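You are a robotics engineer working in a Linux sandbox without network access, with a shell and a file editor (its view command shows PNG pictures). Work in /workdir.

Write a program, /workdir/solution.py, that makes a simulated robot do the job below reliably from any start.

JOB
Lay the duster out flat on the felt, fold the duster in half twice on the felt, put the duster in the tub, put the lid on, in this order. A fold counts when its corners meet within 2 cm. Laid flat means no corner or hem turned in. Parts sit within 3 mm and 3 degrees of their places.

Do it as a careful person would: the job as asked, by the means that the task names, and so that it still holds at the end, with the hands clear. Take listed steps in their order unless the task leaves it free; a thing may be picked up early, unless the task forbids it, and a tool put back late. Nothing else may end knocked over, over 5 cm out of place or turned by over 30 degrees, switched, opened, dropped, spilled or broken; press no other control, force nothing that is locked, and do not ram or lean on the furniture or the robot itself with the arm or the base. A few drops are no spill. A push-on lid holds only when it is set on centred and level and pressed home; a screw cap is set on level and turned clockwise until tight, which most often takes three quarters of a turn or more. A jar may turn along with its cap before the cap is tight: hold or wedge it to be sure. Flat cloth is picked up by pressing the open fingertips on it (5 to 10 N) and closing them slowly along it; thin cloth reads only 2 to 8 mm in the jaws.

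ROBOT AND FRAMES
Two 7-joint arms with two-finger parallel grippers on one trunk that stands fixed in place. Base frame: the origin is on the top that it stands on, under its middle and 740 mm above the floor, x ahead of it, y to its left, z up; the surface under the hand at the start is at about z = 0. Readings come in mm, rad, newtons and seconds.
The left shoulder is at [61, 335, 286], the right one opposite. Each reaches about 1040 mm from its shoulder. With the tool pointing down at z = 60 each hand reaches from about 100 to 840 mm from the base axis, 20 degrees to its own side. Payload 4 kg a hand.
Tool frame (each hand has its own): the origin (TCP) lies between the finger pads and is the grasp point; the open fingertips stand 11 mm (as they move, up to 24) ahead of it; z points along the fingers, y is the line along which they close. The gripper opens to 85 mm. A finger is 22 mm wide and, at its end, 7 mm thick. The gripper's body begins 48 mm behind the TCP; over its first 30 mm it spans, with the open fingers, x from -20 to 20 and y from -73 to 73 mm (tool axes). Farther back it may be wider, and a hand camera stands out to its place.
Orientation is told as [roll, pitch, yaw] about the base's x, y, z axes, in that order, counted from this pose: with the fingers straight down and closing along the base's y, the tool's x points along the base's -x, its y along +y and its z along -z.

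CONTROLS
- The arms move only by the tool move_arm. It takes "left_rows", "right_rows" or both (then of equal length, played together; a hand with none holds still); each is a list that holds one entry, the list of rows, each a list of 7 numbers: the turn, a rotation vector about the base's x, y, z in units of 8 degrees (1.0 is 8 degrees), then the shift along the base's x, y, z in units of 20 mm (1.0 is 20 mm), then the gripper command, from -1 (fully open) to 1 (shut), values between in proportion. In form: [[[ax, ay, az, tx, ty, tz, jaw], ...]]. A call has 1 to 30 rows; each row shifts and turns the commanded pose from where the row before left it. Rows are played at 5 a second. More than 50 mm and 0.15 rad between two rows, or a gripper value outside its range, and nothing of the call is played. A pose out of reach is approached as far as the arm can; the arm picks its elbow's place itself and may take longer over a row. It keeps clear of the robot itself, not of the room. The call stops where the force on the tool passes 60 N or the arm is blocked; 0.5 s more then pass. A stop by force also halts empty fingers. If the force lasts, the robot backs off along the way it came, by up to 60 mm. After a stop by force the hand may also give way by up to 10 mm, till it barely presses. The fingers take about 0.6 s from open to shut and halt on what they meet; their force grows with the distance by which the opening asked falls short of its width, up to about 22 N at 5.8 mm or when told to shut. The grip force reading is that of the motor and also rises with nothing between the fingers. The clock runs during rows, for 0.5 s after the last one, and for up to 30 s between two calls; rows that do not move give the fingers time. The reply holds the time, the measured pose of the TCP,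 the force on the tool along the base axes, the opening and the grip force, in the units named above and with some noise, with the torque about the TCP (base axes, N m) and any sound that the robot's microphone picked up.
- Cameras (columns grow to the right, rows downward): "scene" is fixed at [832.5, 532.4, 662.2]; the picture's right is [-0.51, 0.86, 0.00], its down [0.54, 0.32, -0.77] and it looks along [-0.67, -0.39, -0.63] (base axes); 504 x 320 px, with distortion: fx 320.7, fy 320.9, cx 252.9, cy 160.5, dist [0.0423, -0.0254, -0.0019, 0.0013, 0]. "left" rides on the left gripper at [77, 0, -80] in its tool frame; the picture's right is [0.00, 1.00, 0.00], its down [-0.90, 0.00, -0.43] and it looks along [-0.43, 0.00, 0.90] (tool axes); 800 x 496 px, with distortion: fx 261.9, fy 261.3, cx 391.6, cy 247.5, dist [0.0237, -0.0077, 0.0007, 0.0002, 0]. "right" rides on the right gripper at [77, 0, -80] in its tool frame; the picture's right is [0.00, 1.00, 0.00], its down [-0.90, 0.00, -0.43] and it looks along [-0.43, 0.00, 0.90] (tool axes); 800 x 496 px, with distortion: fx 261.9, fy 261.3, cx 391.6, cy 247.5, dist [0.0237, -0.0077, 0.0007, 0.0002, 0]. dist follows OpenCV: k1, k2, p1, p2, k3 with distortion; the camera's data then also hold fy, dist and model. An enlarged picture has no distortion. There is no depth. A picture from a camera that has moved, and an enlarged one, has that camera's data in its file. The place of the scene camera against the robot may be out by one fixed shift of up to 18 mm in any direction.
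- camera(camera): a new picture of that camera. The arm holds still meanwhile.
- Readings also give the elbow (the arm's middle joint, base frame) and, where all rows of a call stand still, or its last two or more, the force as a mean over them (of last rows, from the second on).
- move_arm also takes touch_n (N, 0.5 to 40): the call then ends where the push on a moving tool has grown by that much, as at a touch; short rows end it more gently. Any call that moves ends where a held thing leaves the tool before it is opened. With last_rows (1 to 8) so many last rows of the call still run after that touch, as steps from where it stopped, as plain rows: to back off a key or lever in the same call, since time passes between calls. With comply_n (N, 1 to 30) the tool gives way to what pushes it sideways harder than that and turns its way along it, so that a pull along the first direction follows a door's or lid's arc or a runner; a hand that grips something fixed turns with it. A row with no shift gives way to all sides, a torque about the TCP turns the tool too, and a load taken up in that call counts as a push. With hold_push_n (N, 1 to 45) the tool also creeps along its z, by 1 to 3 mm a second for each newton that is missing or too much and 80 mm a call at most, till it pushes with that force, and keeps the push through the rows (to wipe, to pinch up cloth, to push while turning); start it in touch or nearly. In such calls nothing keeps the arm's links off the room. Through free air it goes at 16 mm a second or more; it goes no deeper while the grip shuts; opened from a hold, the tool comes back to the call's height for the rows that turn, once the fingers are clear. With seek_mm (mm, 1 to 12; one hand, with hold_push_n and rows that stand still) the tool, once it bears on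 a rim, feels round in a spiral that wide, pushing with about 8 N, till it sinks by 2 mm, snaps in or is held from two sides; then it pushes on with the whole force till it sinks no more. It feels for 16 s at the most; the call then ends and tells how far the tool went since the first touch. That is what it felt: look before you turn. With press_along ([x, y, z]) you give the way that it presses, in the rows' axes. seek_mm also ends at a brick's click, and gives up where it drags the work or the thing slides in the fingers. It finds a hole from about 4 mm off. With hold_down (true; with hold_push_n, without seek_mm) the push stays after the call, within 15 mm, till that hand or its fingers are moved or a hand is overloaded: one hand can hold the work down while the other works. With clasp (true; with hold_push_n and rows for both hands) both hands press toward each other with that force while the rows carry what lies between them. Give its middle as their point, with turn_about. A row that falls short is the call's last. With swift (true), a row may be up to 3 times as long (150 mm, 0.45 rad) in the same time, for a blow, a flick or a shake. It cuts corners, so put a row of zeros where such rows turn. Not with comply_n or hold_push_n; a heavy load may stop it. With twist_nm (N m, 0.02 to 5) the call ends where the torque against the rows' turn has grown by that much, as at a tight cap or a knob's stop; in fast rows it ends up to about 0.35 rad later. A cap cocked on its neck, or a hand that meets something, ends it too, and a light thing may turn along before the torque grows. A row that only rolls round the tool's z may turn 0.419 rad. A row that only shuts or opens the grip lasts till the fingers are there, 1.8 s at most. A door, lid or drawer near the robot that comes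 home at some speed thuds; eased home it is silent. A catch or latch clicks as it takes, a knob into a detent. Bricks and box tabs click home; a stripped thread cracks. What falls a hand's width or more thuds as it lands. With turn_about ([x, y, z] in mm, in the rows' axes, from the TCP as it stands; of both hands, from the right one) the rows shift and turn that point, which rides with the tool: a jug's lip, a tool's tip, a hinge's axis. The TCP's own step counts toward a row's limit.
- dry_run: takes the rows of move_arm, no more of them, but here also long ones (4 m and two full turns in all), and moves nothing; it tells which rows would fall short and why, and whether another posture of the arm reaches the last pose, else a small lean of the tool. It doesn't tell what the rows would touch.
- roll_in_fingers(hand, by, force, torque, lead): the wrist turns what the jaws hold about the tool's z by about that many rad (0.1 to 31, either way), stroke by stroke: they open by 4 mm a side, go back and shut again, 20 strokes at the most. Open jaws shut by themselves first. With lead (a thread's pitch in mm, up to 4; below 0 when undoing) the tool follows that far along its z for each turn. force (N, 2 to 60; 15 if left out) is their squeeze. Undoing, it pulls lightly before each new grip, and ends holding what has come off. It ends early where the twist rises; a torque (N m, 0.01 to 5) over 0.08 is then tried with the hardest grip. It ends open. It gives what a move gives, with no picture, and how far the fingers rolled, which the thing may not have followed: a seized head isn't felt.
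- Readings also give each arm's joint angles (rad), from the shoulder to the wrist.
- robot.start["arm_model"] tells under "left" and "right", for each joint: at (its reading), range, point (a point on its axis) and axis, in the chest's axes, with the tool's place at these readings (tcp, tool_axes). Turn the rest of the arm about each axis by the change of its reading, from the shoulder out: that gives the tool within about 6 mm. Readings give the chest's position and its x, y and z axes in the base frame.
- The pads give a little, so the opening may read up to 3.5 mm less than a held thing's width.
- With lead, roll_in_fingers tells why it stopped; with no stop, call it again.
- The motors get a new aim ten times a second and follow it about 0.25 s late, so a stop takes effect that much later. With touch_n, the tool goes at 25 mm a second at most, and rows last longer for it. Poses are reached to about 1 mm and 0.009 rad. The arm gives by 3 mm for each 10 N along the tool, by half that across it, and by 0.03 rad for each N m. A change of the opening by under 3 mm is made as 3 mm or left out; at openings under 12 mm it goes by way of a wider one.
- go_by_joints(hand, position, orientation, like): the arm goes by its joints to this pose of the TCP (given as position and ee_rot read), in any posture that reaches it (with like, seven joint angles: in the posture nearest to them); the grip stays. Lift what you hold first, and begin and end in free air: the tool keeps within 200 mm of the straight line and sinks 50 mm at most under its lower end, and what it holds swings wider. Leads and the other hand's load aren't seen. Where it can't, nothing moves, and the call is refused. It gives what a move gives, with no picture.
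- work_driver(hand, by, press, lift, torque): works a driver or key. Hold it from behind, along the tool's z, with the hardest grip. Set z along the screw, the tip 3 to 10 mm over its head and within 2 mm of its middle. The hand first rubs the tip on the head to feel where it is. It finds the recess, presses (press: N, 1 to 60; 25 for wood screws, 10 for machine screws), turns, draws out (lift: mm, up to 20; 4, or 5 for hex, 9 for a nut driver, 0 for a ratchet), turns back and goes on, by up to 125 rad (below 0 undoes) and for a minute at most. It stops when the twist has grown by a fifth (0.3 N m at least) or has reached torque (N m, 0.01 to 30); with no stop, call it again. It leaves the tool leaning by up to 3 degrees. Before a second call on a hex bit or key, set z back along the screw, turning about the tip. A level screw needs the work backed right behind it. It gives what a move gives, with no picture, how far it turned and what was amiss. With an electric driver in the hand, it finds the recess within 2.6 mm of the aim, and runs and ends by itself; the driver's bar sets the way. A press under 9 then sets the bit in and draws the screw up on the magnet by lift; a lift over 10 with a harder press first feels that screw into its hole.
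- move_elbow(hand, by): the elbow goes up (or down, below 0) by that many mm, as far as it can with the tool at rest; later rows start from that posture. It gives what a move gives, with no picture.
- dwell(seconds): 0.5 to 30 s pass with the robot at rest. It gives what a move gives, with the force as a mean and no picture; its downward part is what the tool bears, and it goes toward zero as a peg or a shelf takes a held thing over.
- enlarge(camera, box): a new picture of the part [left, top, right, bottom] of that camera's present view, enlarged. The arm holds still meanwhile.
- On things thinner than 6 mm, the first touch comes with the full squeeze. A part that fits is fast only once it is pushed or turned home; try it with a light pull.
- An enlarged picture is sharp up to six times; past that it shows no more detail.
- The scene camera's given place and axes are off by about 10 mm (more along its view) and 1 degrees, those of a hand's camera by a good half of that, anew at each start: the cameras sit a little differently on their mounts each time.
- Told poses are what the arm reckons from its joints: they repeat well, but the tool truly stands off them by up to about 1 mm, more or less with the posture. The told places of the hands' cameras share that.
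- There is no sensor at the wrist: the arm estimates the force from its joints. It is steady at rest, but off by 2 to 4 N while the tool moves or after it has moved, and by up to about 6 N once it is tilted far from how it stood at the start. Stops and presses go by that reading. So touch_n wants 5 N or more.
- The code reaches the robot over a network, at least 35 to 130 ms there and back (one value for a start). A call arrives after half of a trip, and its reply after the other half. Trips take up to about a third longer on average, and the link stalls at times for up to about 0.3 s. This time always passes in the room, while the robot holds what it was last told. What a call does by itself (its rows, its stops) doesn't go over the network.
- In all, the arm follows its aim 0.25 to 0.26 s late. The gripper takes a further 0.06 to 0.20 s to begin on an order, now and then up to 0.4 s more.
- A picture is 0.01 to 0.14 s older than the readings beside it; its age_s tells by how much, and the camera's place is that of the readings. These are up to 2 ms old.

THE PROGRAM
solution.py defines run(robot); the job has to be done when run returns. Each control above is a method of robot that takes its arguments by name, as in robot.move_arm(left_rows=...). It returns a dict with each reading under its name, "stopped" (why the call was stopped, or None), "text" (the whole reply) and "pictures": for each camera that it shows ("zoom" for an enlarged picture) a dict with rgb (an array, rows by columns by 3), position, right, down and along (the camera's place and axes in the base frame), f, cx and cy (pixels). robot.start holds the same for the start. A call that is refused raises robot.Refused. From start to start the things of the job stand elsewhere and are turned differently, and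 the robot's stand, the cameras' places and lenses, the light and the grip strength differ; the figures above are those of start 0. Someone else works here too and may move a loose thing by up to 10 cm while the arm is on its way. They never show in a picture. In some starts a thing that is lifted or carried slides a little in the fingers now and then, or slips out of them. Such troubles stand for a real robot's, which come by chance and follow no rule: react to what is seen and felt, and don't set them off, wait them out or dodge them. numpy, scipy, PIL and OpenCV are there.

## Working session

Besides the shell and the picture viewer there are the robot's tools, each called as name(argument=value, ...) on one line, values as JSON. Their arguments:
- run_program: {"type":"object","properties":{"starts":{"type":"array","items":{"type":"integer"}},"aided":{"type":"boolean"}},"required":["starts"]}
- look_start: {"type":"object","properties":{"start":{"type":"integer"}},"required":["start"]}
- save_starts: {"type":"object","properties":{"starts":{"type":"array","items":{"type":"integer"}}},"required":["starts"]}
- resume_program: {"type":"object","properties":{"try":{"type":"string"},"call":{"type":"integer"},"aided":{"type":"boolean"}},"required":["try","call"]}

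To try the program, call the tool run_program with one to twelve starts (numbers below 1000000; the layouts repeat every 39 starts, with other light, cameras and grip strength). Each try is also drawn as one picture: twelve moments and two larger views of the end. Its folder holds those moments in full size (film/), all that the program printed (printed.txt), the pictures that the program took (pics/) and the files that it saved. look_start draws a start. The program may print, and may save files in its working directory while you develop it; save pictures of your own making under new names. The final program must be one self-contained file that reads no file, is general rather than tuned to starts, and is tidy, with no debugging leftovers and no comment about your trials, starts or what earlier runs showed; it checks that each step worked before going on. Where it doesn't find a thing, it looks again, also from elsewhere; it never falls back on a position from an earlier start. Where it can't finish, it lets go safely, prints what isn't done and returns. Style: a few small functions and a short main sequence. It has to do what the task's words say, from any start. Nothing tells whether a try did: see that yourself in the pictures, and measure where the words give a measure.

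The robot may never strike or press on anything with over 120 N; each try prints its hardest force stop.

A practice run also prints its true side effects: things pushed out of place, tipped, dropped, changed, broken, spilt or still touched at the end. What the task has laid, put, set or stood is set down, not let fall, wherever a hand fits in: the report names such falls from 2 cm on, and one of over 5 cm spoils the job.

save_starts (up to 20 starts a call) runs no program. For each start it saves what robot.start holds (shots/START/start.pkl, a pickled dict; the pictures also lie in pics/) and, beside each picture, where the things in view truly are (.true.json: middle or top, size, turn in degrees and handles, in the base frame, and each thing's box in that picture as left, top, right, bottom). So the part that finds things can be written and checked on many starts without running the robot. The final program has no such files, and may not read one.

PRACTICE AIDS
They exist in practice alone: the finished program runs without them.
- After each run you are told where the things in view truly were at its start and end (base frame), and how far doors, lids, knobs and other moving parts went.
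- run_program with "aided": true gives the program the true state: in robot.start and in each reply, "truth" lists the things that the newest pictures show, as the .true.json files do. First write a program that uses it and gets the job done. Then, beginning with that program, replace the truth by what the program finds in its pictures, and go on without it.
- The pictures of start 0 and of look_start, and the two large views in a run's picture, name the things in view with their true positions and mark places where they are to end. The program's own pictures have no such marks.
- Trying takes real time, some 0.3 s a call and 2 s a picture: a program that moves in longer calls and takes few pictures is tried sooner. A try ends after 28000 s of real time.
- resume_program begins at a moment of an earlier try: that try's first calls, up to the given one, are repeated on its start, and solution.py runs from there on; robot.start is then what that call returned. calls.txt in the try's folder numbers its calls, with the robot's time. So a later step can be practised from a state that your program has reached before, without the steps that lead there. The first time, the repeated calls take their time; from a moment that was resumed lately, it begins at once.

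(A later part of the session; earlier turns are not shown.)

```bash
cd /workdir; cat src/e_cloth.py
```

```text
# ---------------------------------------------------------------- pinching and laying cloth

def middle_of(poses):
    return np.mean([pose.at for pose in poses.values()])


def stances(bench, poses):
    """(cost, poses) with the leans that the arms need; near the table a hand's two fingers stay level."""
    cost, leant = 0, {}
    for hand, pose in poses.items():
        way, inward = np.exp(1j * pose.yaw), middle_of(poses) - pose.at
        splay = way * along(inward, way) / (abs(inward) + 1) * max(0, 100 - abs(inward)) / 800
        strain, leant[hand] = bench.stance(hand, pose._replace(lean=pose.lean + splay), ANY_LEAN if pose.z > 40 else SIDE_LEAN * way)
        cost += strain
    return cost + crowding(leant), leant


def touching(poses):
    """The poses shifted so that the lower edges of leaning fingertips touch where their middles were."""
    return {hand: pose._replace(at=pose.at + 9 * pose.lean / max(abs(pose.lean), 0.2)) for hand, pose in poses.items()}


def pinch_stances(bench, grips):
    """(cost, poses) for every way to share the grips out among the hands, the best first."""
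    found = []
    for hands, sides in product(permutations(HANDS, len(grips)), product((1j, -1j), repeat=len(grips))):
        cost, poses = stances(bench, {hand: Pose(grip.at, 0, wound(hand, grip.at, np.angle(grip.inward * side)), 0j)
                                      for hand, grip, side in zip(hands, grips, sides)})
        found.append((cost, touching(poses)))
    return sorted(found, key=cost_of)


def clutter(bench, points, overhang=-20):
    """The cost of cloth lying at these points, off the felt or against other things."""
    gaps = [overhang - outside(bench.felt, points), FELT.side / 2 + along(points - bench.felt.at, bench.wall),
            outside(bench.tub, points) - 20, outside(bench.lid, points) - 12]
    gaps += [abs(points - post) - 66 for post in (MAST, *SHOULDER.values())]
    return sum((max(0, -gap.min()) / 11) ** 2 for gap in gaps)


def rectangle(length, width):
    ring = np.exp(2j * np.pi * np.arange(48) / 48)
    ring /= np.maximum(abs(ring.real), abs(ring.imag))
    return (ring.real * length + 1j * ring.imag * width) / 2


def lay_plans(bench, held, ahead, lay, limit=OUT):
    """(cost, way, path) for hanging the cloth over a spot's far end (4 stops) and drawing it down; the best first."""
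    middle, height, plans = middle_of(held), max(pose.z for pose in held.values()), []
    high = lay.length + 50
    for spot_cost, centre, way in lay.spots:
        end, turn = centre + way * lay.behind, np.angle(way / ahead)
        across = end - way * lay.run - middle
        stops = [(middle + across * share, turn * share, max(z * high, min(height, high)))
                 for share, z in ((0, 0.45), (0.3, 0.9), (0.65, 1), (1, 1))]
        stops += [(end + way * s, turn, z) for s, z in ((15 - lay.run, lay.length + 22), (130 - lay.run, lay.length - 35),
                                                        (-lay.length / 2 + 8, lay.length / 2 - 5), (-15, 32), (10, 14), (0, 2))]
        base, worst, path = spot_cost + abs(turn) / 3 + abs(across) / 800, 0, []
        for at, angle, z in reversed(stops):
            if base + worst >= limit:
                break
            cost, poses = stances(bench, {hand: Pose(at + (pose.at - middle) * np.exp(1j * angle), z, pose.yaw + angle, 0j)
                                          for hand, pose in held.items()})
            worst, path = max(worst, cost), [poses] + path
        if base + worst < limit:
            plans.append((base + worst, way, path))
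            limit = min(limit, base + worst + 2)
    return sorted(plans, key=cost_of)


def best_move(bench, moves):
    """Of (cost, move)s the one that costs least with the arms' strain, its pinching poses and the path after them.

    After hitches the choice is left more and more to chance, so that they are not repeated."""
    limit, best = min(moves, key=cost_of)[0] + 3 * OUT, None
    for doubt, move in sorted(moves, key=cost_of):
        for cost, poses in pinch_stances(bench, move.grips) if doubt < limit else ():
            base = doubt + cost / 2 + bench.random.uniform(0, 0.6 + 3 * min(bench.hitches, 5))
            if cost < OUT and base < limit:
                for lay_cost, _, path in lay_plans(bench, poses, move.ahead, move.lay, min(OUT, 2 * (limit - base)))[:1]:
                    limit, best = base + lay_cost / 2, (move, poses, path)
    if not best:
        raise Hitch('the duster lies out of reach')
    return best


def hover(bench, poses, widths, then, ring=None):
    """Takes the open fingers over their places; with a ring, sees that the duster still lies so."""
    bench.arms.jaws.update(zip(poses, widths))
    bench.go({hand: backed_off(pose, 70) for hand, pose in poses.items()}, then)
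    for hand, pose in poses.items() if ring is not None and bench.hitches < 2 else ():
        if not still_there(bench.picture(hand), ring, pose.at, 11 if hand in bench.mounts else 24):
            raise Hitch('the duster has been moved')


def touch_down(bench, poses):
    bench.arms.follow([{hand: backed_off(pose, 22) for hand, pose in poses.items()}], 20)
    bench.arms.feel([{hand: backed_off(pose, 1) for hand, pose in poses.items()}], 5, 7)


def pinch(bench, poses, force, creeps=(0, 0)):
    """Presses the hovering fingers on the cloth and shuts them, each hand creeping as given; a miss is tried farther in."""
    arms, width = bench.arms, max(bench.arms.jaws[hand] for hand in poses)
    touch_down(bench, poses)
    arms.rub(dict(zip(poses, creeps)), 0, force, 6)
    for (hand, pose), creep in zip(poses.items(), creeps):
        if creep and not arms.holds(hand):
            deeper = {hand: pose._replace(at=pose.at + 12 * unit(creep))}
            arms.follow([{hand: backed_off(arms.pose(hand), 25)}], 20)
            arms.jaws[hand] = width
            touch_down(bench, deeper)
            arms.rub({hand: creep}, 0, force + 2, 6)
    bench.creeps = {hand: creep / np.exp(1j * poses[hand].yaw) for hand, creep in zip(poses, creeps)}
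    if not all(map(arms.holds, poses)):
        wipe_off(bench, width + 6)
        raise Hitch('the pinch took nothing')


def try_hold(bench, hands, width):
    """Lifts the pinched cloth a little, and lays it back if a hand turns out to have lost it."""
    arms, down = bench.arms, bench.arms.poses(hands)
    arms.play(arms.rows([raised(down, 35)] * 3, 12, 0.14))
    if not all(map(arms.holds, hands)):
        arms.play(arms.rows([raised(down, 3)], 12, 0.14))
        wipe_off(bench, width + 6)
        raise Hitch('the pinch did not hold')


def hang(bench, hands, ahead, lay):
    """Carries the cloth to where it hangs ready to be laid; returns the way that it will be drawn and that path."""
    for _, way, path in lay_plans(bench, bench.arms.poses(hands), ahead, lay, 2 * OUT)[:6]:
        if bench.arms.can_follow(path):
            bench.arms.follow(path[:4])
            bench.arms.right_elbows(hands)
            bench.duster = middle_of(path[-1]) - way * lay.behind
            return way, path[4:]
    raise Hitch('there is no way to lay the duster from this hold')


def wipe_off(bench, width):
    """Lets go of a pinch on the table: the fingers press and wipe back the way they crept as they open."""
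    arms = bench.arms
    held = arms.poses(bench.creeps)
    bench.last_held = [pose.at for pose in held.values()]
    arms.rub({hand: -1.47 * bench.creeps[hand] * np.exp(1j * pose.yaw) for hand, pose in held.items()}, width, 5, 3)
    arms.follow([raised(arms.poses(held), 70)], 25)


def set_down(bench):
    """After a hitch: one hand lowers what is still held, on the felt if it can; then the hands let go and rise."""
    arms = bench.arms
    bench.hitches += 1
    high = [hand for hand in HANDS if arms.holds(hand) and arms.pose(hand).z > 40]
    if high:
        hand = min(high, key=lambda hand: abs(bench.middle - SHOULDER[hand]))
        arms.set_jaws([OTHER[hand]], 45)
        with suppress(Hitch):
            yaw = bearing(hand, bench.middle) - bearing(hand, arms.pose(hand).at) + arms.pose(hand).yaw
            bench.go({hand: bench.stance(hand, Pose(bench.middle, 60, yaw, 0j))[1]})
        arms.feel([{hand: arms.pose(hand)._replace(z=10)}], 20, 10)
        bench.duster = arms.pose(hand).at
    for hand in HANDS:
        arms.set_jaws([hand], max(arms.jaws[hand], 45))
    for hand in HANDS:
        if arms.pose(hand).z < 90:
            arms.play(arms.rows([{hand: backed_off(arms.pose(hand), 90 - arms.pose(hand).z)}], 25, 0.14))


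def felt_spots(bench, length, width, onward):
    """The best (cost, middle, way)s for cloth of this size on the felt; onward(middle, way) costs the next step."""
    spots, shape = [], rectangle(length, width)
    room = (FELT.side - width) / 2 - 12
    for way in bench.felt.axis * np.exp(2j * np.pi * np.arange(24) / 24):
        fits = sorted([(clutter(bench, middle + way * shape) + abs(middle - bench.middle) / 400, middle)
                       for middle in grid(bench.felt.at, room, room / 4, bench.felt.axis).ravel()], key=cost_of)
        spots += [(cost, middle, way) for cost, middle in fits if cost < fits[0][0] + 1]
    spots = sorted(spots, key=cost_of)
    spots = [spot for spot in spots if spot[0] < spots[0][0] + 4]
    spots = sorted([(cost + onward(middle, way), middle, way) for cost, middle, way in spots[::len(spots) // 150 + 1]], key=cost_of)
    kept = []
    for cost, middle, way in spots:
        if not any(abs(way - other) < 0.3 and abs(middle - near) < 45 for _, near, other in kept):
            kept.append((cost - spots[0][0], middle, way))
    return kept[:16]


# ---------------------------------------------------------------- spreading the duster

CORNER_WIDTH, CREASE_WIDTH = 38, 46
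GRIP_TURNS = ((0, 0), (2.5, 0.7), (2.5, -0.7))  # (doubt, turn of the fingers from a corner's diagonal)s


def corner_grip(corner, turn=0):
    return Grip(corner.at + corner.inward * np.clip(29 - corner.blunt, 18, 27), corner.inward * np.exp(1j * turn))


def plan_lays(bench):
    """Plans how the duster is laid on the felt, from a hem or from one corner, so that two hands reach it afterwards."""
    def two_hands(middle, outwards, size):
        return pinch_stances(bench, [Grip(middle + size * out, -out) for out in outwards])[0][0] / 2

    def onward(middle, way):
        costs = (extra + two_hands(middle, hem * unit(1 + np.array([1j, -1j])), 178) for extra, hem in ((0, -way), (1, 1j * way), (1, -1j * way)))
        tail, over_edge = next(costs), max(0, along(bench.felt.at - middle + 236 * way, bench.wall) - 150) / 50
        return over_edge + (tail if tail < 1.5 else min(tail, *costs))
    bench.middle = bench.felt.at
    bench.hem = Lay(266, 350, 114, felt_spots(bench, DUSTER_SIDE, DUSTER_SIDE, onward))
    bench.middle = middle = bench.hem.spots[0][1]
    kite = np.r_[np.linspace(-250, 200, 12), 100j, -100j]
    drapes = [(clutter(bench, middle + way * kite, 30) / 2 + min(two_hands(middle, (way, -way), 160), 6), middle, way)
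              for way in bench.felt.axis * np.exp(2j * np.pi * np.arange(12) / 12)]
    bench.drape = Lay(380, 440, 165, sorted(drapes, key=cost_of))


def falseness(corner):
    """How little this looks like one of the duster's own corners, lying open."""
    return min(max((corner.angle - np.pi / 2) / 0.25, (np.pi / 2 - corner.angle) / 0.8) + max(0, corner.blunt - 3) / 4, 4)


def spreading_moves(ring, drape, hem, last_held):
    """(doubt, move)s: two corners for two hands, best those of one hem; else any point of the outline for one hand."""
    corners, moves = corners_of(ring), []
    for a, b in permutations(corners, 2):
        length, ahead = abs(b.at - a.at), -1j * unit(b.at - a.at)
        beyond = along(ring - a.at, ahead)
        if length > 150 and beyond.max() < 25 - beyond.min():
            lesser, greater = sorted(map(falseness, (a, b)))
            doubt = lesser + greater / 2 + max(0, 285 - length) / 50 + 1.5 * (length > 325) + beyond.max() / 25
            doubt += sum(abs(corner.at - at) < 75 for corner in (a, b) for at in last_held) ** 2 * (len(last_held) - 1) * 0.6
            moves += [(doubt + one + other, Move([corner_grip(a, turn), corner_grip(b, other_turn)], ahead, hem))
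                      for (one, turn), (other, other_turn) in product(GRIP_TURNS, repeat=2)]
    for corner in corners:
        moves.append((11 + falseness(corner) - abs(corner.at - ring.mean()) / 150, Move([corner_grip(corner)], -corner.inward, drape)))
    for point, inward in zip(ring[::25], 1j * unit(np.roll(ring, -8) - np.roll(ring, 8))[::25]):
        moves.append((15, Move([Grip(point + 24 * inward, inward)], -inward, drape)))
    return moves


def stretch(bench, sure):
    """Draws the hands apart until the cloth between them is taut: by a little where it is sure to be a whole hem."""
    arms = bench.arms

    def apart(by):
        held = arms.poses()
        return [{hand: pose._replace(at=pose.at + by / 2 * unit(pose.at - middle_of(held))) for hand, pose in held.items()}]

    def span():
        return abs(arms.pose('left').at - arms.pose('right').at)
    arms.follow(apart(np.clip(234 - span(), 5, 12) if sure else 4), 3)
    if not sure and arms.feel(apart(max(266 - span(), 4)), 2, 3.5):
        arms.follow(apart(-5))


def spread(bench, ring, moves):
    """One round of lifting the duster and laying it down again."""
    nearly_flat = area(ring) > 0.89 * DUSTER_SIDE ** 2
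    move, poses, path = best_move(bench, moves)
    hands = list(poses)
    hover(bench, poses, [CORNER_WIDTH] * 2, path, ring if nearly_flat else None)
    pinch(bench, poses, 7, [grip.inward * (CORNER_WIDTH / 2 - 2) for grip in move.grips])
    try_hold(bench, hands, CORNER_WIDTH)
    way, path = hang(bench, hands, move.ahead, move.lay)
    if len(hands) == 2:
        stretch(bench, nearly_flat and abs(move.grips[0].at - move.grips[1].at) > 238)
        _, path = hang(bench, hands, way, move.lay)
    bench.arms.follow(path[:3], 25)
    bench.arms.right_elbows(hands)
    bench.arms.follow(path[3:], 25)
    wipe_off(bench, CORNER_WIDTH + 6)


def smooth(bench, ring):
    """Presses on both ends of each slack hem that two hands reach, and pulls it straight."""
    arms, quad = bench.arms, quad_of(ring)
    spots = quad + 26 * unit(ring.mean() - quad)
    for ends, slack in zip(zip(spots, np.roll(spots, -1)), DUSTER_SIDE - abs(np.roll(quad, -1) - quad)):
        way = unit(ends[1] - ends[0])
        cost, poses = min((stances(bench, {hand: Pose(at, 0, wound(hand, at, np.angle(way * turn)), 0j) for hand, at, turn in zip(hands, ends, turns)})
                           for hands, turns in product(permutations(HANDS), product(QUARTERS, repeat=2))), key=cost_of)
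        if slack > 6 and cost < OUT / 2:
            hover(bench, poses, (0, 0), ())
            touch_down(bench, poses)
            arms.rub(dict(zip(poses, np.array([-1, 1]) * way * min(7 + slack / 2, 22))), 0, 6, 4)
            arms.follow([raised(arms.poses(), 60)], 25)


def turned_in(ring):
    """The corners of the open duster that have no point; each with its place if it had one."""
    quad, found = quad_of(ring), []
    for index, (before, corner, after) in enumerate(zip(np.roll(quad, 1), quad, np.roll(quad, -1))):
        inward = unit(unit(before - corner) + unit(after - corner))
        depth = along(ring - corner, inward)
        if depth.min() > 10 or np.ptp(along(ring[depth < depth.min() + 8], 1j * inward)) > 31:
            found.append(Corner(corner, inward, np.pi / 2, depth.min(), index))
    return found


def sweep_out(bench, ring, corner):
    """Pins the cloth behind a corner with one finger, while the other skims outward and opens what lies folded on top."""
    arms, width = bench.arms, np.clip(2 * corner.blunt + 12, 38, 80)
    cost, poses = pinch_stances(bench, [Grip(corner.at + corner.inward * (width + 6), corner.inward)])[0]
    if cost < OUT:
        poses = {hand: pose._replace(lean=pose.lean - 0.04 * corner.inward) for hand, pose in poses.items()}
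        hover(bench, poses, [0], ())
        touch_down(bench, poses)
        arms.rub({hand: -corner.inward * width / 2 for hand in poses}, width, 5, 4)
        arms.follow([raised(arms.poses(poses), 70)], 25)


def turn_over(bench, ring, corner):
    """Lifts the duster by its sides, away from this corner, and lays it on its face: what was tucked under is on top."""
    moves, lay = [], Lay(212, 296, 63, bench.hem.spots)
    for first in (corner.index + 1, corner.index + 2):
        a, b, c, d = np.roll(quad_of(ring), -first)
        across, ways = unit(b - a), (unit(d - a), unit(c - b))
        grips = [Grip(a + 80 * ways[0] + 18 * across, ways[0]), Grip(b + 80 * ways[1] - 18 * across, ways[1])]
        moves.append((0, Move(grips, unit(sum(ways)), lay)))
    move, poses, path = best_move(bench, moves)
    hover(bench, poses, [CREASE_WIDTH] * 2, path, ring)
    pinch(bench, poses, 7)
    try_hold(bench, HANDS, CREASE_WIDTH)
    path = hang(bench, HANDS, move.ahead, lay)[1]
    bench.arms.follow(path[:-2] + [raised(path[-1], 9)], 25)
    release_crease(bench)


def release_crease(bench):
    bench.last_held = [pose.at for pose in bench.arms.poses().values()]
    bench.arms.set_jaws(HANDS, 18)
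    bench.arms.follow([raised(bench.arms.poses(), 70)], 25)


def lies_open(bench, ring, share):
    """Whether the duster lies on the felt as a square that covers this share of its full size."""
    quad = quad_of(ring)
    return (area(ring) > share * DUSTER_SIDE ** 2 and outside(bench.felt, ring).max() < 8
            and abs(quad - np.roll(quad, 1)).min() > share * DUSTER_SIDE)


def lies_flat(bench, ring):
    """Whether the duster lies fully open on the felt, with four pointed corners and straight hems."""
    return (lies_open(bench, ring, 0.945) and outside(bench.felt, ring).max() < 0 and not turned_in(ring)
            and all(stray < 12 for _, _, stray in sides_of(ring, corners_of(ring))))


def sweep_corners(bench, ring, corners):
    for corner in corners:
        sweep_out(bench, ring, corner)
    return bench.outline() if corners else ring


def tidy(bench, ring):
    """Opens the corners of the open duster and straightens its hems; returns its outline then."""
    for _ in range(2):
        ring = sweep_corners(bench, ring, turned_in(ring))
        if not lies_open(bench, ring, 0.86) or any(corner.blunt > 13 for corner in turned_in(ring)):
            break
        smooth(bench, ring)
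        ring = bench.outline()
        if lies_flat(bench, ring) or not lies_open(bench, ring, 0.93):
            break
    return ring


def untuck(bench, ring):
    """Turns the duster over, opens the corners at its far end and lays it out from there."""
    def far(at):
        return min(abs(at - held) for held in bench.last_held) > 120
    turn_over(bench, ring, max(turned_in(ring), key=lambda corner: corner.blunt))
    ring = bench.outline()
    ring = sweep_corners(bench, ring, [corner for corner in turned_in(ring) if far(corner.at)])
    spread(bench, ring, [(doubt + 6 * sum(not far(grip.at) for grip in move.grips), move)
                         for doubt, move in spreading_moves(ring, bench.drape, bench.hem, [])])


def flatten(bench, ring):
    """Lays the duster out, beginning with this outline, until it lies flat; returns its outline then."""
    untidy = 0
    while bench.has_time():
        try:
            ring = bench.outline() if ring is None else ring
            if lies_open(bench, ring, 0.86) and bench.hitches < 2:
                ring = tidy(bench, ring)
                if lies_flat(bench, ring):
                    return ring
            tucked = lies_open(bench, ring, 0.84) and bool(turned_in(ring))
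            untidy += tucked
            if tucked and untidy % 2 == 0:
                untuck(bench, ring)
            else:
                crowded = 6 * bench.hitches * (outside(bench.felt, ring.mean()) > 0)
                spread(bench, ring, [(doubt + crowded * len(move.grips), move)
                                     for doubt, move in spreading_moves(ring, bench.drape, bench.hem, bench.last_held)])
            bench.hitches = 0
        except Hitch:
            set_down(bench)
        ring = None
    raise Hitch('the duster does not come to lie flat')
```

```bash
cd /workdir; cat src/f_fold.py src/f_tub.py
```

```text
# ---------------------------------------------------------------- folding

HALF = DUSTER_SIDE / 2
# The hands' ways as (ahead of the folded duster's middle, height)s. Held by a hem, the far half is drawn down backwards
# and the near half is brought forward over it. Held by a crease, both halves are drawn down together.
HEM_LAY = ((154, 276), (84, 235), (-31, 195), (-66, 135), (-72, 88), (-12, 52), (33, 3))
CREASE_LAY = ((-153, 160), (-143, 125), (-78, 100), (-13, 65), (37, 28), (62, 11))
LANDING = ((-20, 42, 0.2), (3, 27, 0.35), (0, 7, 0.3), (0, 3, 0))  # (ahead of the end, height, slant of the fingers)s
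HEM_SPAN, RIDGE_WIDTH = 272, 56


def carried(held, to, turn, z):
    """The hands' poses after they are taken together to that middle and height, and turned about it."""
    spin, level = np.exp(1j * turn), np.mean([pose.z for pose in held.values()])
    return {hand: Pose(to + (pose.at - middle_of(held)) * spin, z + pose.z - level, pose.yaw + turn, pose.lean * spin)
            for hand, pose in held.items()}


def steady_stances(bench, stops, limit):
    """(cost, first poses) with one sideways lean for each hand that serves at all the stops."""
    cost, leans = 0, {}
    for hand in stops[0]:
        best = limit, 0
        for lean in SIDE_LEAN:
            worst = 40 * lean ** 2
            for pose in (stop[hand] for stop in stops):
                if worst < best[0]:
                    worst = max(worst, 40 * lean ** 2 + bench.strain(hand, pose._replace(lean=pose.lean + lean * np.exp(1j * pose.yaw))))
            best = min(best, (worst, lean), key=cost_of)
        cost, leans[hand] = cost + best[0], best[1]
        if cost >= limit:
            return np.inf, None
    leant = [{hand: pose._replace(lean=pose.lean + leans[hand] * np.exp(1j * pose.yaw)) for hand, pose in stop.items()} for stop in stops]
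    cost += max(map(crowding, leant))
    return (cost, leant[0]) if cost < limit else (np.inf, None)


def holds_of(grips, splays=(0, 0)):
    """Every way to share two grips out among the hands, which lean apart by these angles."""
    apart = unit(grips[1].at - grips[0].at)
    for hands, sides in product(permutations(HANDS), product((1j, -1j), repeat=2)):
        yield {hand: Pose(grip.at, 0, wound(hand, grip.at, np.angle(grip.inward * side)), splay * apart)
               for hand, grip, side, splay in zip(hands, grips, sides, splays)}


def fold_path(held, ahead, lay, middle, way):
    """Lifts what is held (3 stops), and lays it down that way so that the folded duster has its middle there."""
    start, (run, top), turn = middle_of(held), lay[0], np.angle(way / ahead)
    rise = [carried(held, start + (middle + way * run - start) * share, turn * share, top * z) for share, z in ((0, 0.55), (0.1, 0.95), (0.55, 1))]
    return rise + [carried(held, middle + way * s, turn, z) for s, z in lay]


def fold_cost(bench, held, ahead, lay, middle, way, limit):
    """(cost, pinching poses) for a fold by this hold."""
    path = fold_path(held, ahead, lay, middle, way)
    effort = abs(np.angle(way / ahead)) / 2 + abs(middle - middle_of(held)) / 400
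    cost, poses = steady_stances(bench, [held, path[-1]] + [path[3]] * (lay is CREASE_LAY), limit - effort)
    for stop in (3, 5, 7, 1) if poses and lay is HEM_LAY else ():
        if cost + effort < limit:
            cost = max(cost, stances(bench, fold_path(poses, ahead, lay, middle, way)[stop])[0])
    return cost + effort, poses


def best_fold(bench, holds, lay, spots):
    """Of (poses, the side that they face)s and spots, the easiest: its pinching poses, side, lay, middle and way."""
    best, limit = None, 2 * OUT
    holds = [(held, ahead) for held, ahead in holds if steady_stances(bench, [held], OUT)[0] < OUT]
    for (spot_cost, middle, way), (held, ahead) in product(spots, holds):
        if spot_cost < limit and along(way, ahead) > -0.1:
            cost, poses = fold_cost(bench, held, ahead, lay, middle, way, min(OUT, limit - spot_cost))
            if cost < min(OUT, limit - spot_cost):
                best, limit = (touching(poses), ahead, lay, middle, way), spot_cost + cost
    if not best:
        raise Hitch('the hands do not reach to fold the duster')
    return best


def fold_spots(bench, width, trail, onward):
    """(cost, middle, way)s on the felt for a folded duster that first touches at the trail; onward(middle, way) costs the next step."""
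    spots, shape = [], rectangle(HALF + 30, width + 16)
    for way in bench.felt.axis * np.exp(2j * np.pi * np.arange(12) / 12):
        for middle in grid(bench.felt.at, 105, 52.5, bench.felt.axis).ravel():
            cost = clutter(bench, middle + way * shape, -10) + clutter(bench, middle + way * (np.linspace(-0.5j, 0.5j, 7) * width + trail), 30) / 8
            if cost < 3:
                spots.append((cost + onward(middle, way), middle, way))
    return sorted(spots, key=cost_of)


def crease_holds(fold, across):
    """The holds across the doubled duster, at its hems and at this point of its folded edge."""
    grips = [Grip(fold - 102 * across, 1j * across), Grip(fold - 8 * across, 1j * across)]
    return list(product(holds_of(grips, (0.3, -0.13)), (1j * across, -1j * across)))


def second_fold_cost(bench, middle, way):
    best = OUT
    for (held, ahead), shift in product(crease_holds(middle - 70 * way, -way), (0, -60)):
        best = min(best, fold_cost(bench, held, ahead, CREASE_LAY, middle + shift * ahead, ahead, best)[0])
    return best


def facing(ring, way):
    """The outline's corners, beginning with the side that faces that way."""
    quad = quad_of(ring)
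    return np.roll(quad, -np.argmax(along(quad + np.roll(quad, -1), way)))


def corner_seen(bench, hand, near, inward, reach):
    """Where the hand's own camera sees the duster's corner, lying open near that place."""
    ring = duster_ring([bench.picture(hand)], near, 120, 0.8, bench.felt, bench.tub)
    for corner in corners_of(ring) if ring is not None else ():
        if abs(corner.at - near) < reach and along(corner.inward, inward) > 0.95 and abs(corner.angle - 1.5) < 0.35 and corner.blunt < 7:
            return corner.at - corner.inward * corner.blunt
    raise Hitch('a corner does not lie open where it should')


def lay_far_half(bench, path, inwards):
    """Hangs the duster and lays its far half, anew while a corner of that tucks under; returns where these corners lie."""
    for tries_left in (2, 1, 0):
        bench.arms.follow(path[:4])
        bench.arms.right_elbows(HANDS)
        bench.arms.follow(path[4:-1], 25)
        try:
            return {hand: corner_seen(bench, hand, path[-1][hand].at - 43 * inward, inward, 55) for hand, inward in inwards.items()}
        except Hitch:
            if not tries_left:
                raise
            path = path[5:2:-1] + path[3:]


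def spanning(poses, span):
    return {hand: pose._replace(at=middle_of(poses) + span / 2 * unit(pose.at - middle_of(poses))) for hand, pose in poses.items()}


def fold_once(bench, ring):
    """Takes the flat duster by two corners and lays these on the other two; returns the way to the folded edge."""
    arms, quad, holds = bench.arms, quad_of(ring), []
    for a, b in zip(quad, np.roll(quad, -1)):
        across = unit(b - a)
        grips = [Grip(a + (11 + 27j) * across, 1j * across), Grip(b + (-11 + 27j) * across, 1j * across)]
        holds += [(held, -1j * across) for held in holds_of(grips)]
    spots = fold_spots(bench, DUSTER_SIDE, 125, lambda *spot: second_fold_cost(bench, *spot))
    poses, ahead, lay, middle, way = best_fold(bench, holds, HEM_LAY, spots)
    inwards = {hand: unit(unit(middle_of(poses) - pose.at) - ahead) for hand, pose in poses.items()}
    hover(bench, poses, [CORNER_WIDTH] * 2, fold_path(poses, ahead, lay, middle, way))
    corners = {hand: corner_seen(bench, hand, min(quad, key=lambda at: abs(at - pose.at)), inwards[hand], 22) for hand, pose in poses.items()}
    pinch(bench, poses, 7, [-ahead * (CORNER_WIDTH / 2 - 2)] * 2)
    held = {hand: pose._replace(at=arms.pose(hand).at) for hand, pose in poses.items()}
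    span = max(abs(held['left'].at - held['right'].at), HEM_SPAN - abs(corners['left'] - corners['right']) + abs(held['left'].at - held['right'].at) + 22 - 2)
    try_hold(bench, HANDS, CORNER_WIDTH)
    path, bench.duster = [stances(bench, stop)[1] for stop in fold_path(spanning(held, span), ahead, lay, middle, way)], middle
    mates = lay_far_half(bench, path, {hand: inward * way / ahead for hand, inward in inwards.items()})
    spin = unit((mates['left'] - mates['right']) / (corners['left'] - corners['right']))
    landing = [spanning({hand: Pose(mates[hand] + (pose.at - corners[hand] + ahead * s) * spin, z, pose.yaw + np.angle(spin), (pose.lean + ahead * slant) * spin)
                         for hand, pose in held.items()}, span) for s, z, slant in LANDING]
    arms.follow(landing, 15)
    wipe_off(bench, CORNER_WIDTH + 6)
    return -ahead * spin


def pinch_crease(bench, poses):
    pinch(bench, poses, 9)
    return {hand: pose._replace(at=bench.arms.pose(hand).at) for hand, pose in poses.items()}


def shifted(poses, by):
    return {hand: pose._replace(at=pose.at + by) for hand, pose in poses.items()}


def skimming(pose):
    """The pose with the fingertips just over the cloth."""
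    return backed_off(pose, 4 + 11 * abs(pose.lean))


def take_ridge(bench, poses):
    """Pinches the folded edge and lifts it, which raises both layers as a ridge between the other hand's fingers."""
    arms, (at_hems, at_fold) = bench.arms, poses
    lifter = pinch_crease(bench, {at_fold: poses[at_fold]})[at_fold]
    held, inward = {at_hems: skimming(poses[at_hems])}, unit(poses[at_hems].at - poses[at_fold].at)
    arms.follow([held], 20)
    arms.follow([{at_fold: lifter._replace(at=lifter.at + 4 * inward, z=44)}], 15)
    arms.set_jaws([at_hems], 13)
    held[at_fold] = lifter._replace(z=held[at_hems].z + 6)
    arms.follow([held], 15)
    arms.set_jaws([at_hems], 0)
    if not arms.holds(at_hems):
        raise Hitch('the ridge was missed')
    held[at_fold] = held[at_fold]._replace(at=lifter.at - 2 * inward)
    return held


def fold_again(bench, ring, to_crease):
    """Lifts the doubled duster across its middle and lays it down fourfold; returns the way to the new crease."""
    quad = facing(ring, -to_crease)
    across, hems = 1j * unit(quad[1] - quad[0]), quad[:2].mean()
    spots = fold_spots(bench, HALF + 30, -140, lambda middle, way: stowing_plan(bench, Grip(middle + 52 * way, -way), ROUGH_LEANS)[0])
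    poses, *lay = best_fold(bench, crease_holds(hems + across * along(quad[2:].mean() - hems, across), across), CREASE_LAY, spots)
    poses = shifted(poses, -2 * lay[0])
    hover(bench, poses, (RIDGE_WIDTH, CREASE_WIDTH), fold_path(poses, *lay), ring)
    path, bench.duster = fold_path(take_ridge(bench, poses), *lay), lay[-2]
    bench.arms.follow(path[:4], 25)
    bench.arms.follow(path[4:], 20)
    release_crease(bench)
    return lay[-1]


def is_folded(bench, ring, to_crease, width):
    """Whether the duster lies on the felt as a neat oblong; a layer that is askew or short makes another stand out."""
    quad = facing(ring, to_crease)
    local = (ring - quad[:2].mean()) / (1j * unit(quad[1] - quad[0]))
    return (HALF - 22 < local.real.max() < HALF + 10 and width - 20 < np.ptp(local.imag) < width + 14
            and area(ring) > 0.84 * HALF * width and outside(bench.felt, ring).max() < 5)


# ---------------------------------------------------------------- the tub

TUB_LAY = ((-130, 155), (-115, 125), (-60, 100), (-15, 72), (15, 52), (30, 30), (32, 16))  # (ahead of its middle, height)s
TUB_LEANS = [complex(pitch, roll) for roll in (0, 0.15, -0.15, 0.3, -0.3) for pitch in (0.2, 0.4, 0)]
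ROUGH_LEANS = [0.3, 0.2 + 0.25j, 0.2 - 0.25j]
BITE_WIDTH, FOUR_LAYERS = 46, 4


def tub_path(held, ahead, tub, way, lean):
    """Lifts the folded duster by its crease and draws it over the tub's rim and down inside, that way."""
    (hand, pose), top = *held.items(), TUB_LAY[0][1]
    lay = [Pose(tub.at + way * s, z, pose.yaw + np.angle(way / ahead), way * lean) for s, z in TUB_LAY]
    rise = [between(pose, lay[0], share)._replace(z=z) for share, z in ((0, top / 2), (0.15, top), (0.6, top))]
    return [{hand: stop} for stop in rise + lay]


def stowing_plan(bench, grip, leans):
    """(cost, pinching pose, way, lean) for the easiest way to take the duster to the tub by this grip."""
    best = 2 * OUT, None, 0, 0
    for hand, side in product(HANDS, (1j, -1j)):
        yaw = wound(hand, grip.at, np.angle(grip.inward * side))
        pinch_cost, pose = bench.stance(hand, Pose(grip.at, 0, yaw, 0j), SIDE_LEAN * np.exp(1j * yaw))
        for way, lean in product(bench.tub.axis * QUARTERS, leans):
            cost = pinch_cost + 30 * abs(pose.lean) ** 2 + 25 * lean.imag ** 2 + 3 * (lean.real - 0.25) ** 2
            cost += abs(np.angle(-way / grip.inward)) / 2 + abs(bench.tub.at - 130 * way - grip.at) / 300
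            if cost < best[0]:
                path = tub_path({hand: pose}, -grip.inward, bench.tub, way, lean)
                cost += max(bench.strain(hand, path[k][hand]) for k in (2, 3, -1))
                best = min(best, (cost, {hand: pose}, way, lean), key=cost_of)
    return best


def stow(bench, ring, to_crease):
    """Takes the crease, which stands up a little with all layers in it, and lays the duster in the tub."""
    arms, quad = bench.arms, facing(ring, to_crease)
    ahead = -1j * unit(quad[1] - quad[0])
    bench.tub = bench.measure(TUB, bench.tub)
    _, poses, way, lean = stowing_plan(bench, Grip(quad[:2].mean() - 14 * ahead, -ahead), TUB_LEANS)
    if not poses:
        raise Hitch('no hand reaches both the duster and the tub')
    (hand, pose), = poses.items()
    hover(bench, poses, [BITE_WIDTH], tub_path(poses, ahead, bench.tub, way, lean), ring)
    arms.follow([{hand: backed_off(pose, 30)}], 20)
    arms.feel([{hand: skimming(pose)}], 5, 8)
    arms.rub({hand: -16 * ahead}, 0, 4 * bench.hitches, 4 * bench.hitches)
    if arms.state[hand + '_opening'] < FOUR_LAYERS:
        raise Hitch('the pinch missed some layers')
    lay_in_tub(bench, {hand: arms.pose(hand)._replace(yaw=pose.yaw, lean=pose.lean)}, ahead, way, lean)


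def lay_in_tub(bench, held, ahead, way, lean):
    """Hangs the duster before the tub, looks whether that still stands there, and draws it over the rim and down inside."""
    arms, (hand,) = bench.arms, held
    for _ in range(3):
        path = tub_path(held, ahead, bench.tub, way, lean)
        arms.follow(path[:4], 25)
        seen = locate(bench.picture(hand), TUB, bench.tub.at, 130)
        if not seen or abs(seen.at - bench.tub.at) < 22:
            break
        held, ahead, bench.tub = arms.poses(held), way, seen
        way = max(seen.axis * QUARTERS, key=lambda quarter: along(quarter, ahead))
    arms.follow(path[4:7], 18)
    if arms.feel(path[7:], 5, 12) and arms.pose(hand).z > 25:
        raise Hitch('the hand met the tub')
    arms.set_jaws([hand], 30)
    arms.follow([raised(arms.poses(held), 70)], 20)


def tub_contents(bench):
    """The outline of the duster if most of it lies in the tub, else None."""
    bench.tub = bench.measure(FULL_TUB, bench.tub)
    ring = duster_ring([bench.view], bench.tub.at, 200, 1.2, bench.felt, None)
    return ring if ring is not None and outside(bench.tub, ring.mean()) < 0 else None


def lies_neatly(bench, ring):
    """Whether the duster lies within the tub's walls, still folded to a square."""
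    sides = cv2.minAreaRect(np.float32(np.c_[ring.real, ring.imag]))[1]
    return outside(bench.tub, ring).max() < 0 and HALF - 28 < min(sides) and max(sides) < HALF + 18 and area(ring) > 0.86 * np.prod(sides)


def fetch_out(bench, ring):
    """Lifts the duster out of the tub and lays it on the felt."""
    middle = bench.tub.at + (ring.mean() - bench.tub.at) * min(1, 25 / abs(ring.mean() - bench.tub.at))
    moves = [(0, Move([Grip(middle, way)], ahead, bench.drape)) for way in bench.tub.axis * QUARTERS[:2] for ahead in QUARTERS]
    move, poses, path = best_move(bench, moves)
    hover(bench, raised(poses, 14), [BITE_WIDTH], path)
    pinch(bench, raised(poses, 14), 8)
    bench.arms.follow(hang(bench, list(poses), move.ahead, move.lay)[1], 25)
    wipe_off(bench, CORNER_WIDTH)


def fold_and_stow(bench):
    """Takes each step only when the pictures show that the one before it worked; else it begins anew."""
    creases, stowed = [], False
    while bench.has_time():
        try:
            ring = tub_contents(bench) if stowed else None
            if ring is not None:
                if len(creases) == 2 and lies_neatly(bench, ring):
                    return
                creases = []
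                fetch_out(bench, ring)
            ring, stowed = bench.outline(), False
            if bench.hitches > 2:
                creases = []
            if len(creases) == 2 and is_folded(bench, ring, creases[1], HALF):
                stowed = True
                stow(bench, ring, creases[1])
            elif creases and is_folded(bench, ring, creases[0], DUSTER_SIDE):
                creases = [creases[0], fold_again(bench, ring, creases[0])]
            else:
                creases = []
                creases = [fold_once(bench, flatten(bench, ring))]
            bench.hitches = 0
        except Hitch:
            set_down(bench)
    raise Hitch('it does not come to lie folded in the tub')


# ---------------------------------------------------------------- the lid

KNOB = 28
ASKEW_LID = LID._replace(top=33)


def sized_up(view, kind, seen):
    """The true place of a lid that was looked for at the kind's height, and its true height, from its apparent size."""
    x, y, z = view.frame(view.mount)[0]
    scale = kind.side / seen.side
    return Square(complex(x, y) + (seen.at - complex(x, y)) * scale, seen.axis, kind.side), z - (z - kind.top) * scale


def find_lid(bench):
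    """The lid and the height of its top: on the table, on the tub, or roughly where it leans on something."""
    for attempt in range(6):
        view = bench.look_down(bench.lid.at, 270, bench.lid.axis)
        rough = search([view], ASKEW_LID, bench.lid.at, 130)
        if rough and abs(rough.at - bench.lid.at) < 35:
            seen = refine([view], ASKEW_LID, rough)
            if seen or attempt > 1:
                return sized_up(view, ASKEW_LID, seen) if seen else (rough, ASKEW_LID.top)
        bench.lid = rough or search(bench.all_views(), ASKEW_LID, bench.felt.at, 550) or bench.tub
    raise Hitch('the lid is not to be seen')


def moved_with(pose, lid, goal, about=0):
    """The hand's pose that puts the lid square on the goal's place, by a turn of about that much."""
    turn = about + np.angle((goal.axis / lid.axis / np.exp(1j * about)) ** 4) / 4
    return Pose(goal.at + (pose.at - lid.at) * np.exp(1j * turn), pose.z, pose.yaw + turn, pose.lean * np.exp(1j * turn))


def lid_plan(bench, lid, top, goal):
    """The hand, its pose at the knob just over the lid's plate, and its turn for taking the lid to the goal."""
    found = []
    for hand, heading, lean, quarter in product(HANDS, np.arange(12) * np.pi / 6, SIDE_LEAN, QUARTERS):
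        turn = np.angle(goal.axis * quarter / lid.axis)
        if abs(turn) < 2:
            knob = Pose(lid.at, top + 14 + 11 * abs(lean), wound(hand, lid.at, heading), lean * np.exp(1j * heading))
            take = backed_off(knob, -12)
            put = moved_with(take, lid, goal, turn)
            strain = max(bench.strain(hand, pose._replace(z=110)) for pose in (take, between(take, put, 0.5), put))
            found.append((strain + 12 * lean ** 2 + abs(turn) / 2, hand, take, turn))
    return min(found, key=cost_of)[1:]


def grip_knob(bench, hand, take, lid, top):
    """Lowers the open fingers round the knob while the lid is seen to stay, and shuts them."""
    arms = bench.arms
    arms.jaws[hand] = 66
    bench.go({hand: backed_off(take, 55)})
    for back in (30, 0):
        seen = locate(bench.picture(hand), LID._replace(top=top), lid.at, 130)
        if not seen or abs(seen.at - lid.at) > (15 if top == ASKEW_LID.top else 5):
            raise Hitch('the lid has been moved')
        arms.feel([{hand: backed_off(take, back)}], 5, 9)
    arms.set_jaws([hand], KNOB + 6)
    arms.set_jaws([hand], 0)
    if abs(arms.state[hand + '_opening'] - KNOB) > 5:
        raise Hitch('the knob was missed')


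def lower_lid(bench, hand, goal, top, turn=0):
    """Carries the gripped lid over the goal, squares it by sight, and presses it down; tells if it came to that height."""
    arms, pose = bench.arms, bench.arms.pose(hand)
    clear = pose._replace(z=max(pose.z + 10, 82))
    arms.follow([{hand: clear}, {hand: moved_with(clear, bench.lid, goal, turn)}], 20)
    pose, view = arms.pose(hand), bench.picture(hand)
    kind = LID._replace(top=pose.z - 3)
    bench.lid, height = sized_up(view, kind, locate(view, kind, pose.at, 30) or goal._replace(side=LID.side))
    home = moved_with(pose, bench.lid, goal)._replace(z=pose.z - height + top)
    arms.follow([{hand: home._replace(z=home.z + 14)}], 15)
    arms.feel([{hand: home._replace(z=home.z - 9)}], 3, 15)
    bench.lid = goal
    if 3.5 < arms.pose(hand).z - home.z < 10 and top > LID.top:
        arms.play({hand: [[0] * 6 + [1]] * 2}, hold_push_n=15, seek_mm=5, press_along=[0, 0, -1])
    return arms.pose(hand).z - home.z < 3.5


def let_go(bench):
    """Sets down what is held, opens the fingers and draws low hands back."""
    arms = bench.arms
    for hand in HANDS:
        if arms.holds(hand) and arms.state[hand + '_contact_force'][2] < 8:
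            arms.feel([{hand: arms.pose(hand)._replace(z=6)}], 5, 9)
        if arms.jaws[hand] < 60:
            arms.set_jaws([hand], 60)
        if arms.pose(hand).z < 100:
            arms.play(arms.rows([{hand: backed_off(arms.pose(hand), 50)}], 25, 0.14))


def put_lid_on(bench):
    """Seats the lid on the tub; where it does not go home it is laid on the felt, and tub and lid are measured anew."""
    aside, seated = Square(bench.middle, bench.felt.axis, LID.side), False
    for _ in range(10):
        try:
            lid, top = find_lid(bench)
            bench.lid = lid
            if seated and abs(top - SEATED_LID.top) < 5 and abs(lid.at - bench.tub.at) < 15:
                return
            seated, goal = False, aside
            if top < 20:
                goal = bench.tub = bench.measure(FULL_TUB, bench.tub)
            hand, take, turn = lid_plan(bench, lid, top, goal)
            grip_knob(bench, hand, take, lid, top)
            seated = goal is not aside and lower_lid(bench, hand, goal, SEATED_LID.top, turn)
            if not seated:
                lower_lid(bench, hand, aside, LID.top, turn if goal is aside else 0)
        except Hitch:
            pass
        let_go(bench)
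    raise Hitch('it does not go home')


def run(robot):
    bench = Bench(robot)
    for step, undone in ((survey, 'nothing is done'), (fold_and_stow, 'the duster is not put away and the lid is not on'),
                         (put_lid_on, 'the lid is not on')):
        try:
            step(bench)
        except (Hitch, robot.Refused) as hitch:
            print(f'Unfinished, {undone}: {hitch}.')
            return let_go(bench)
    print('The duster lies folded in the tub and the lid is on.')
```

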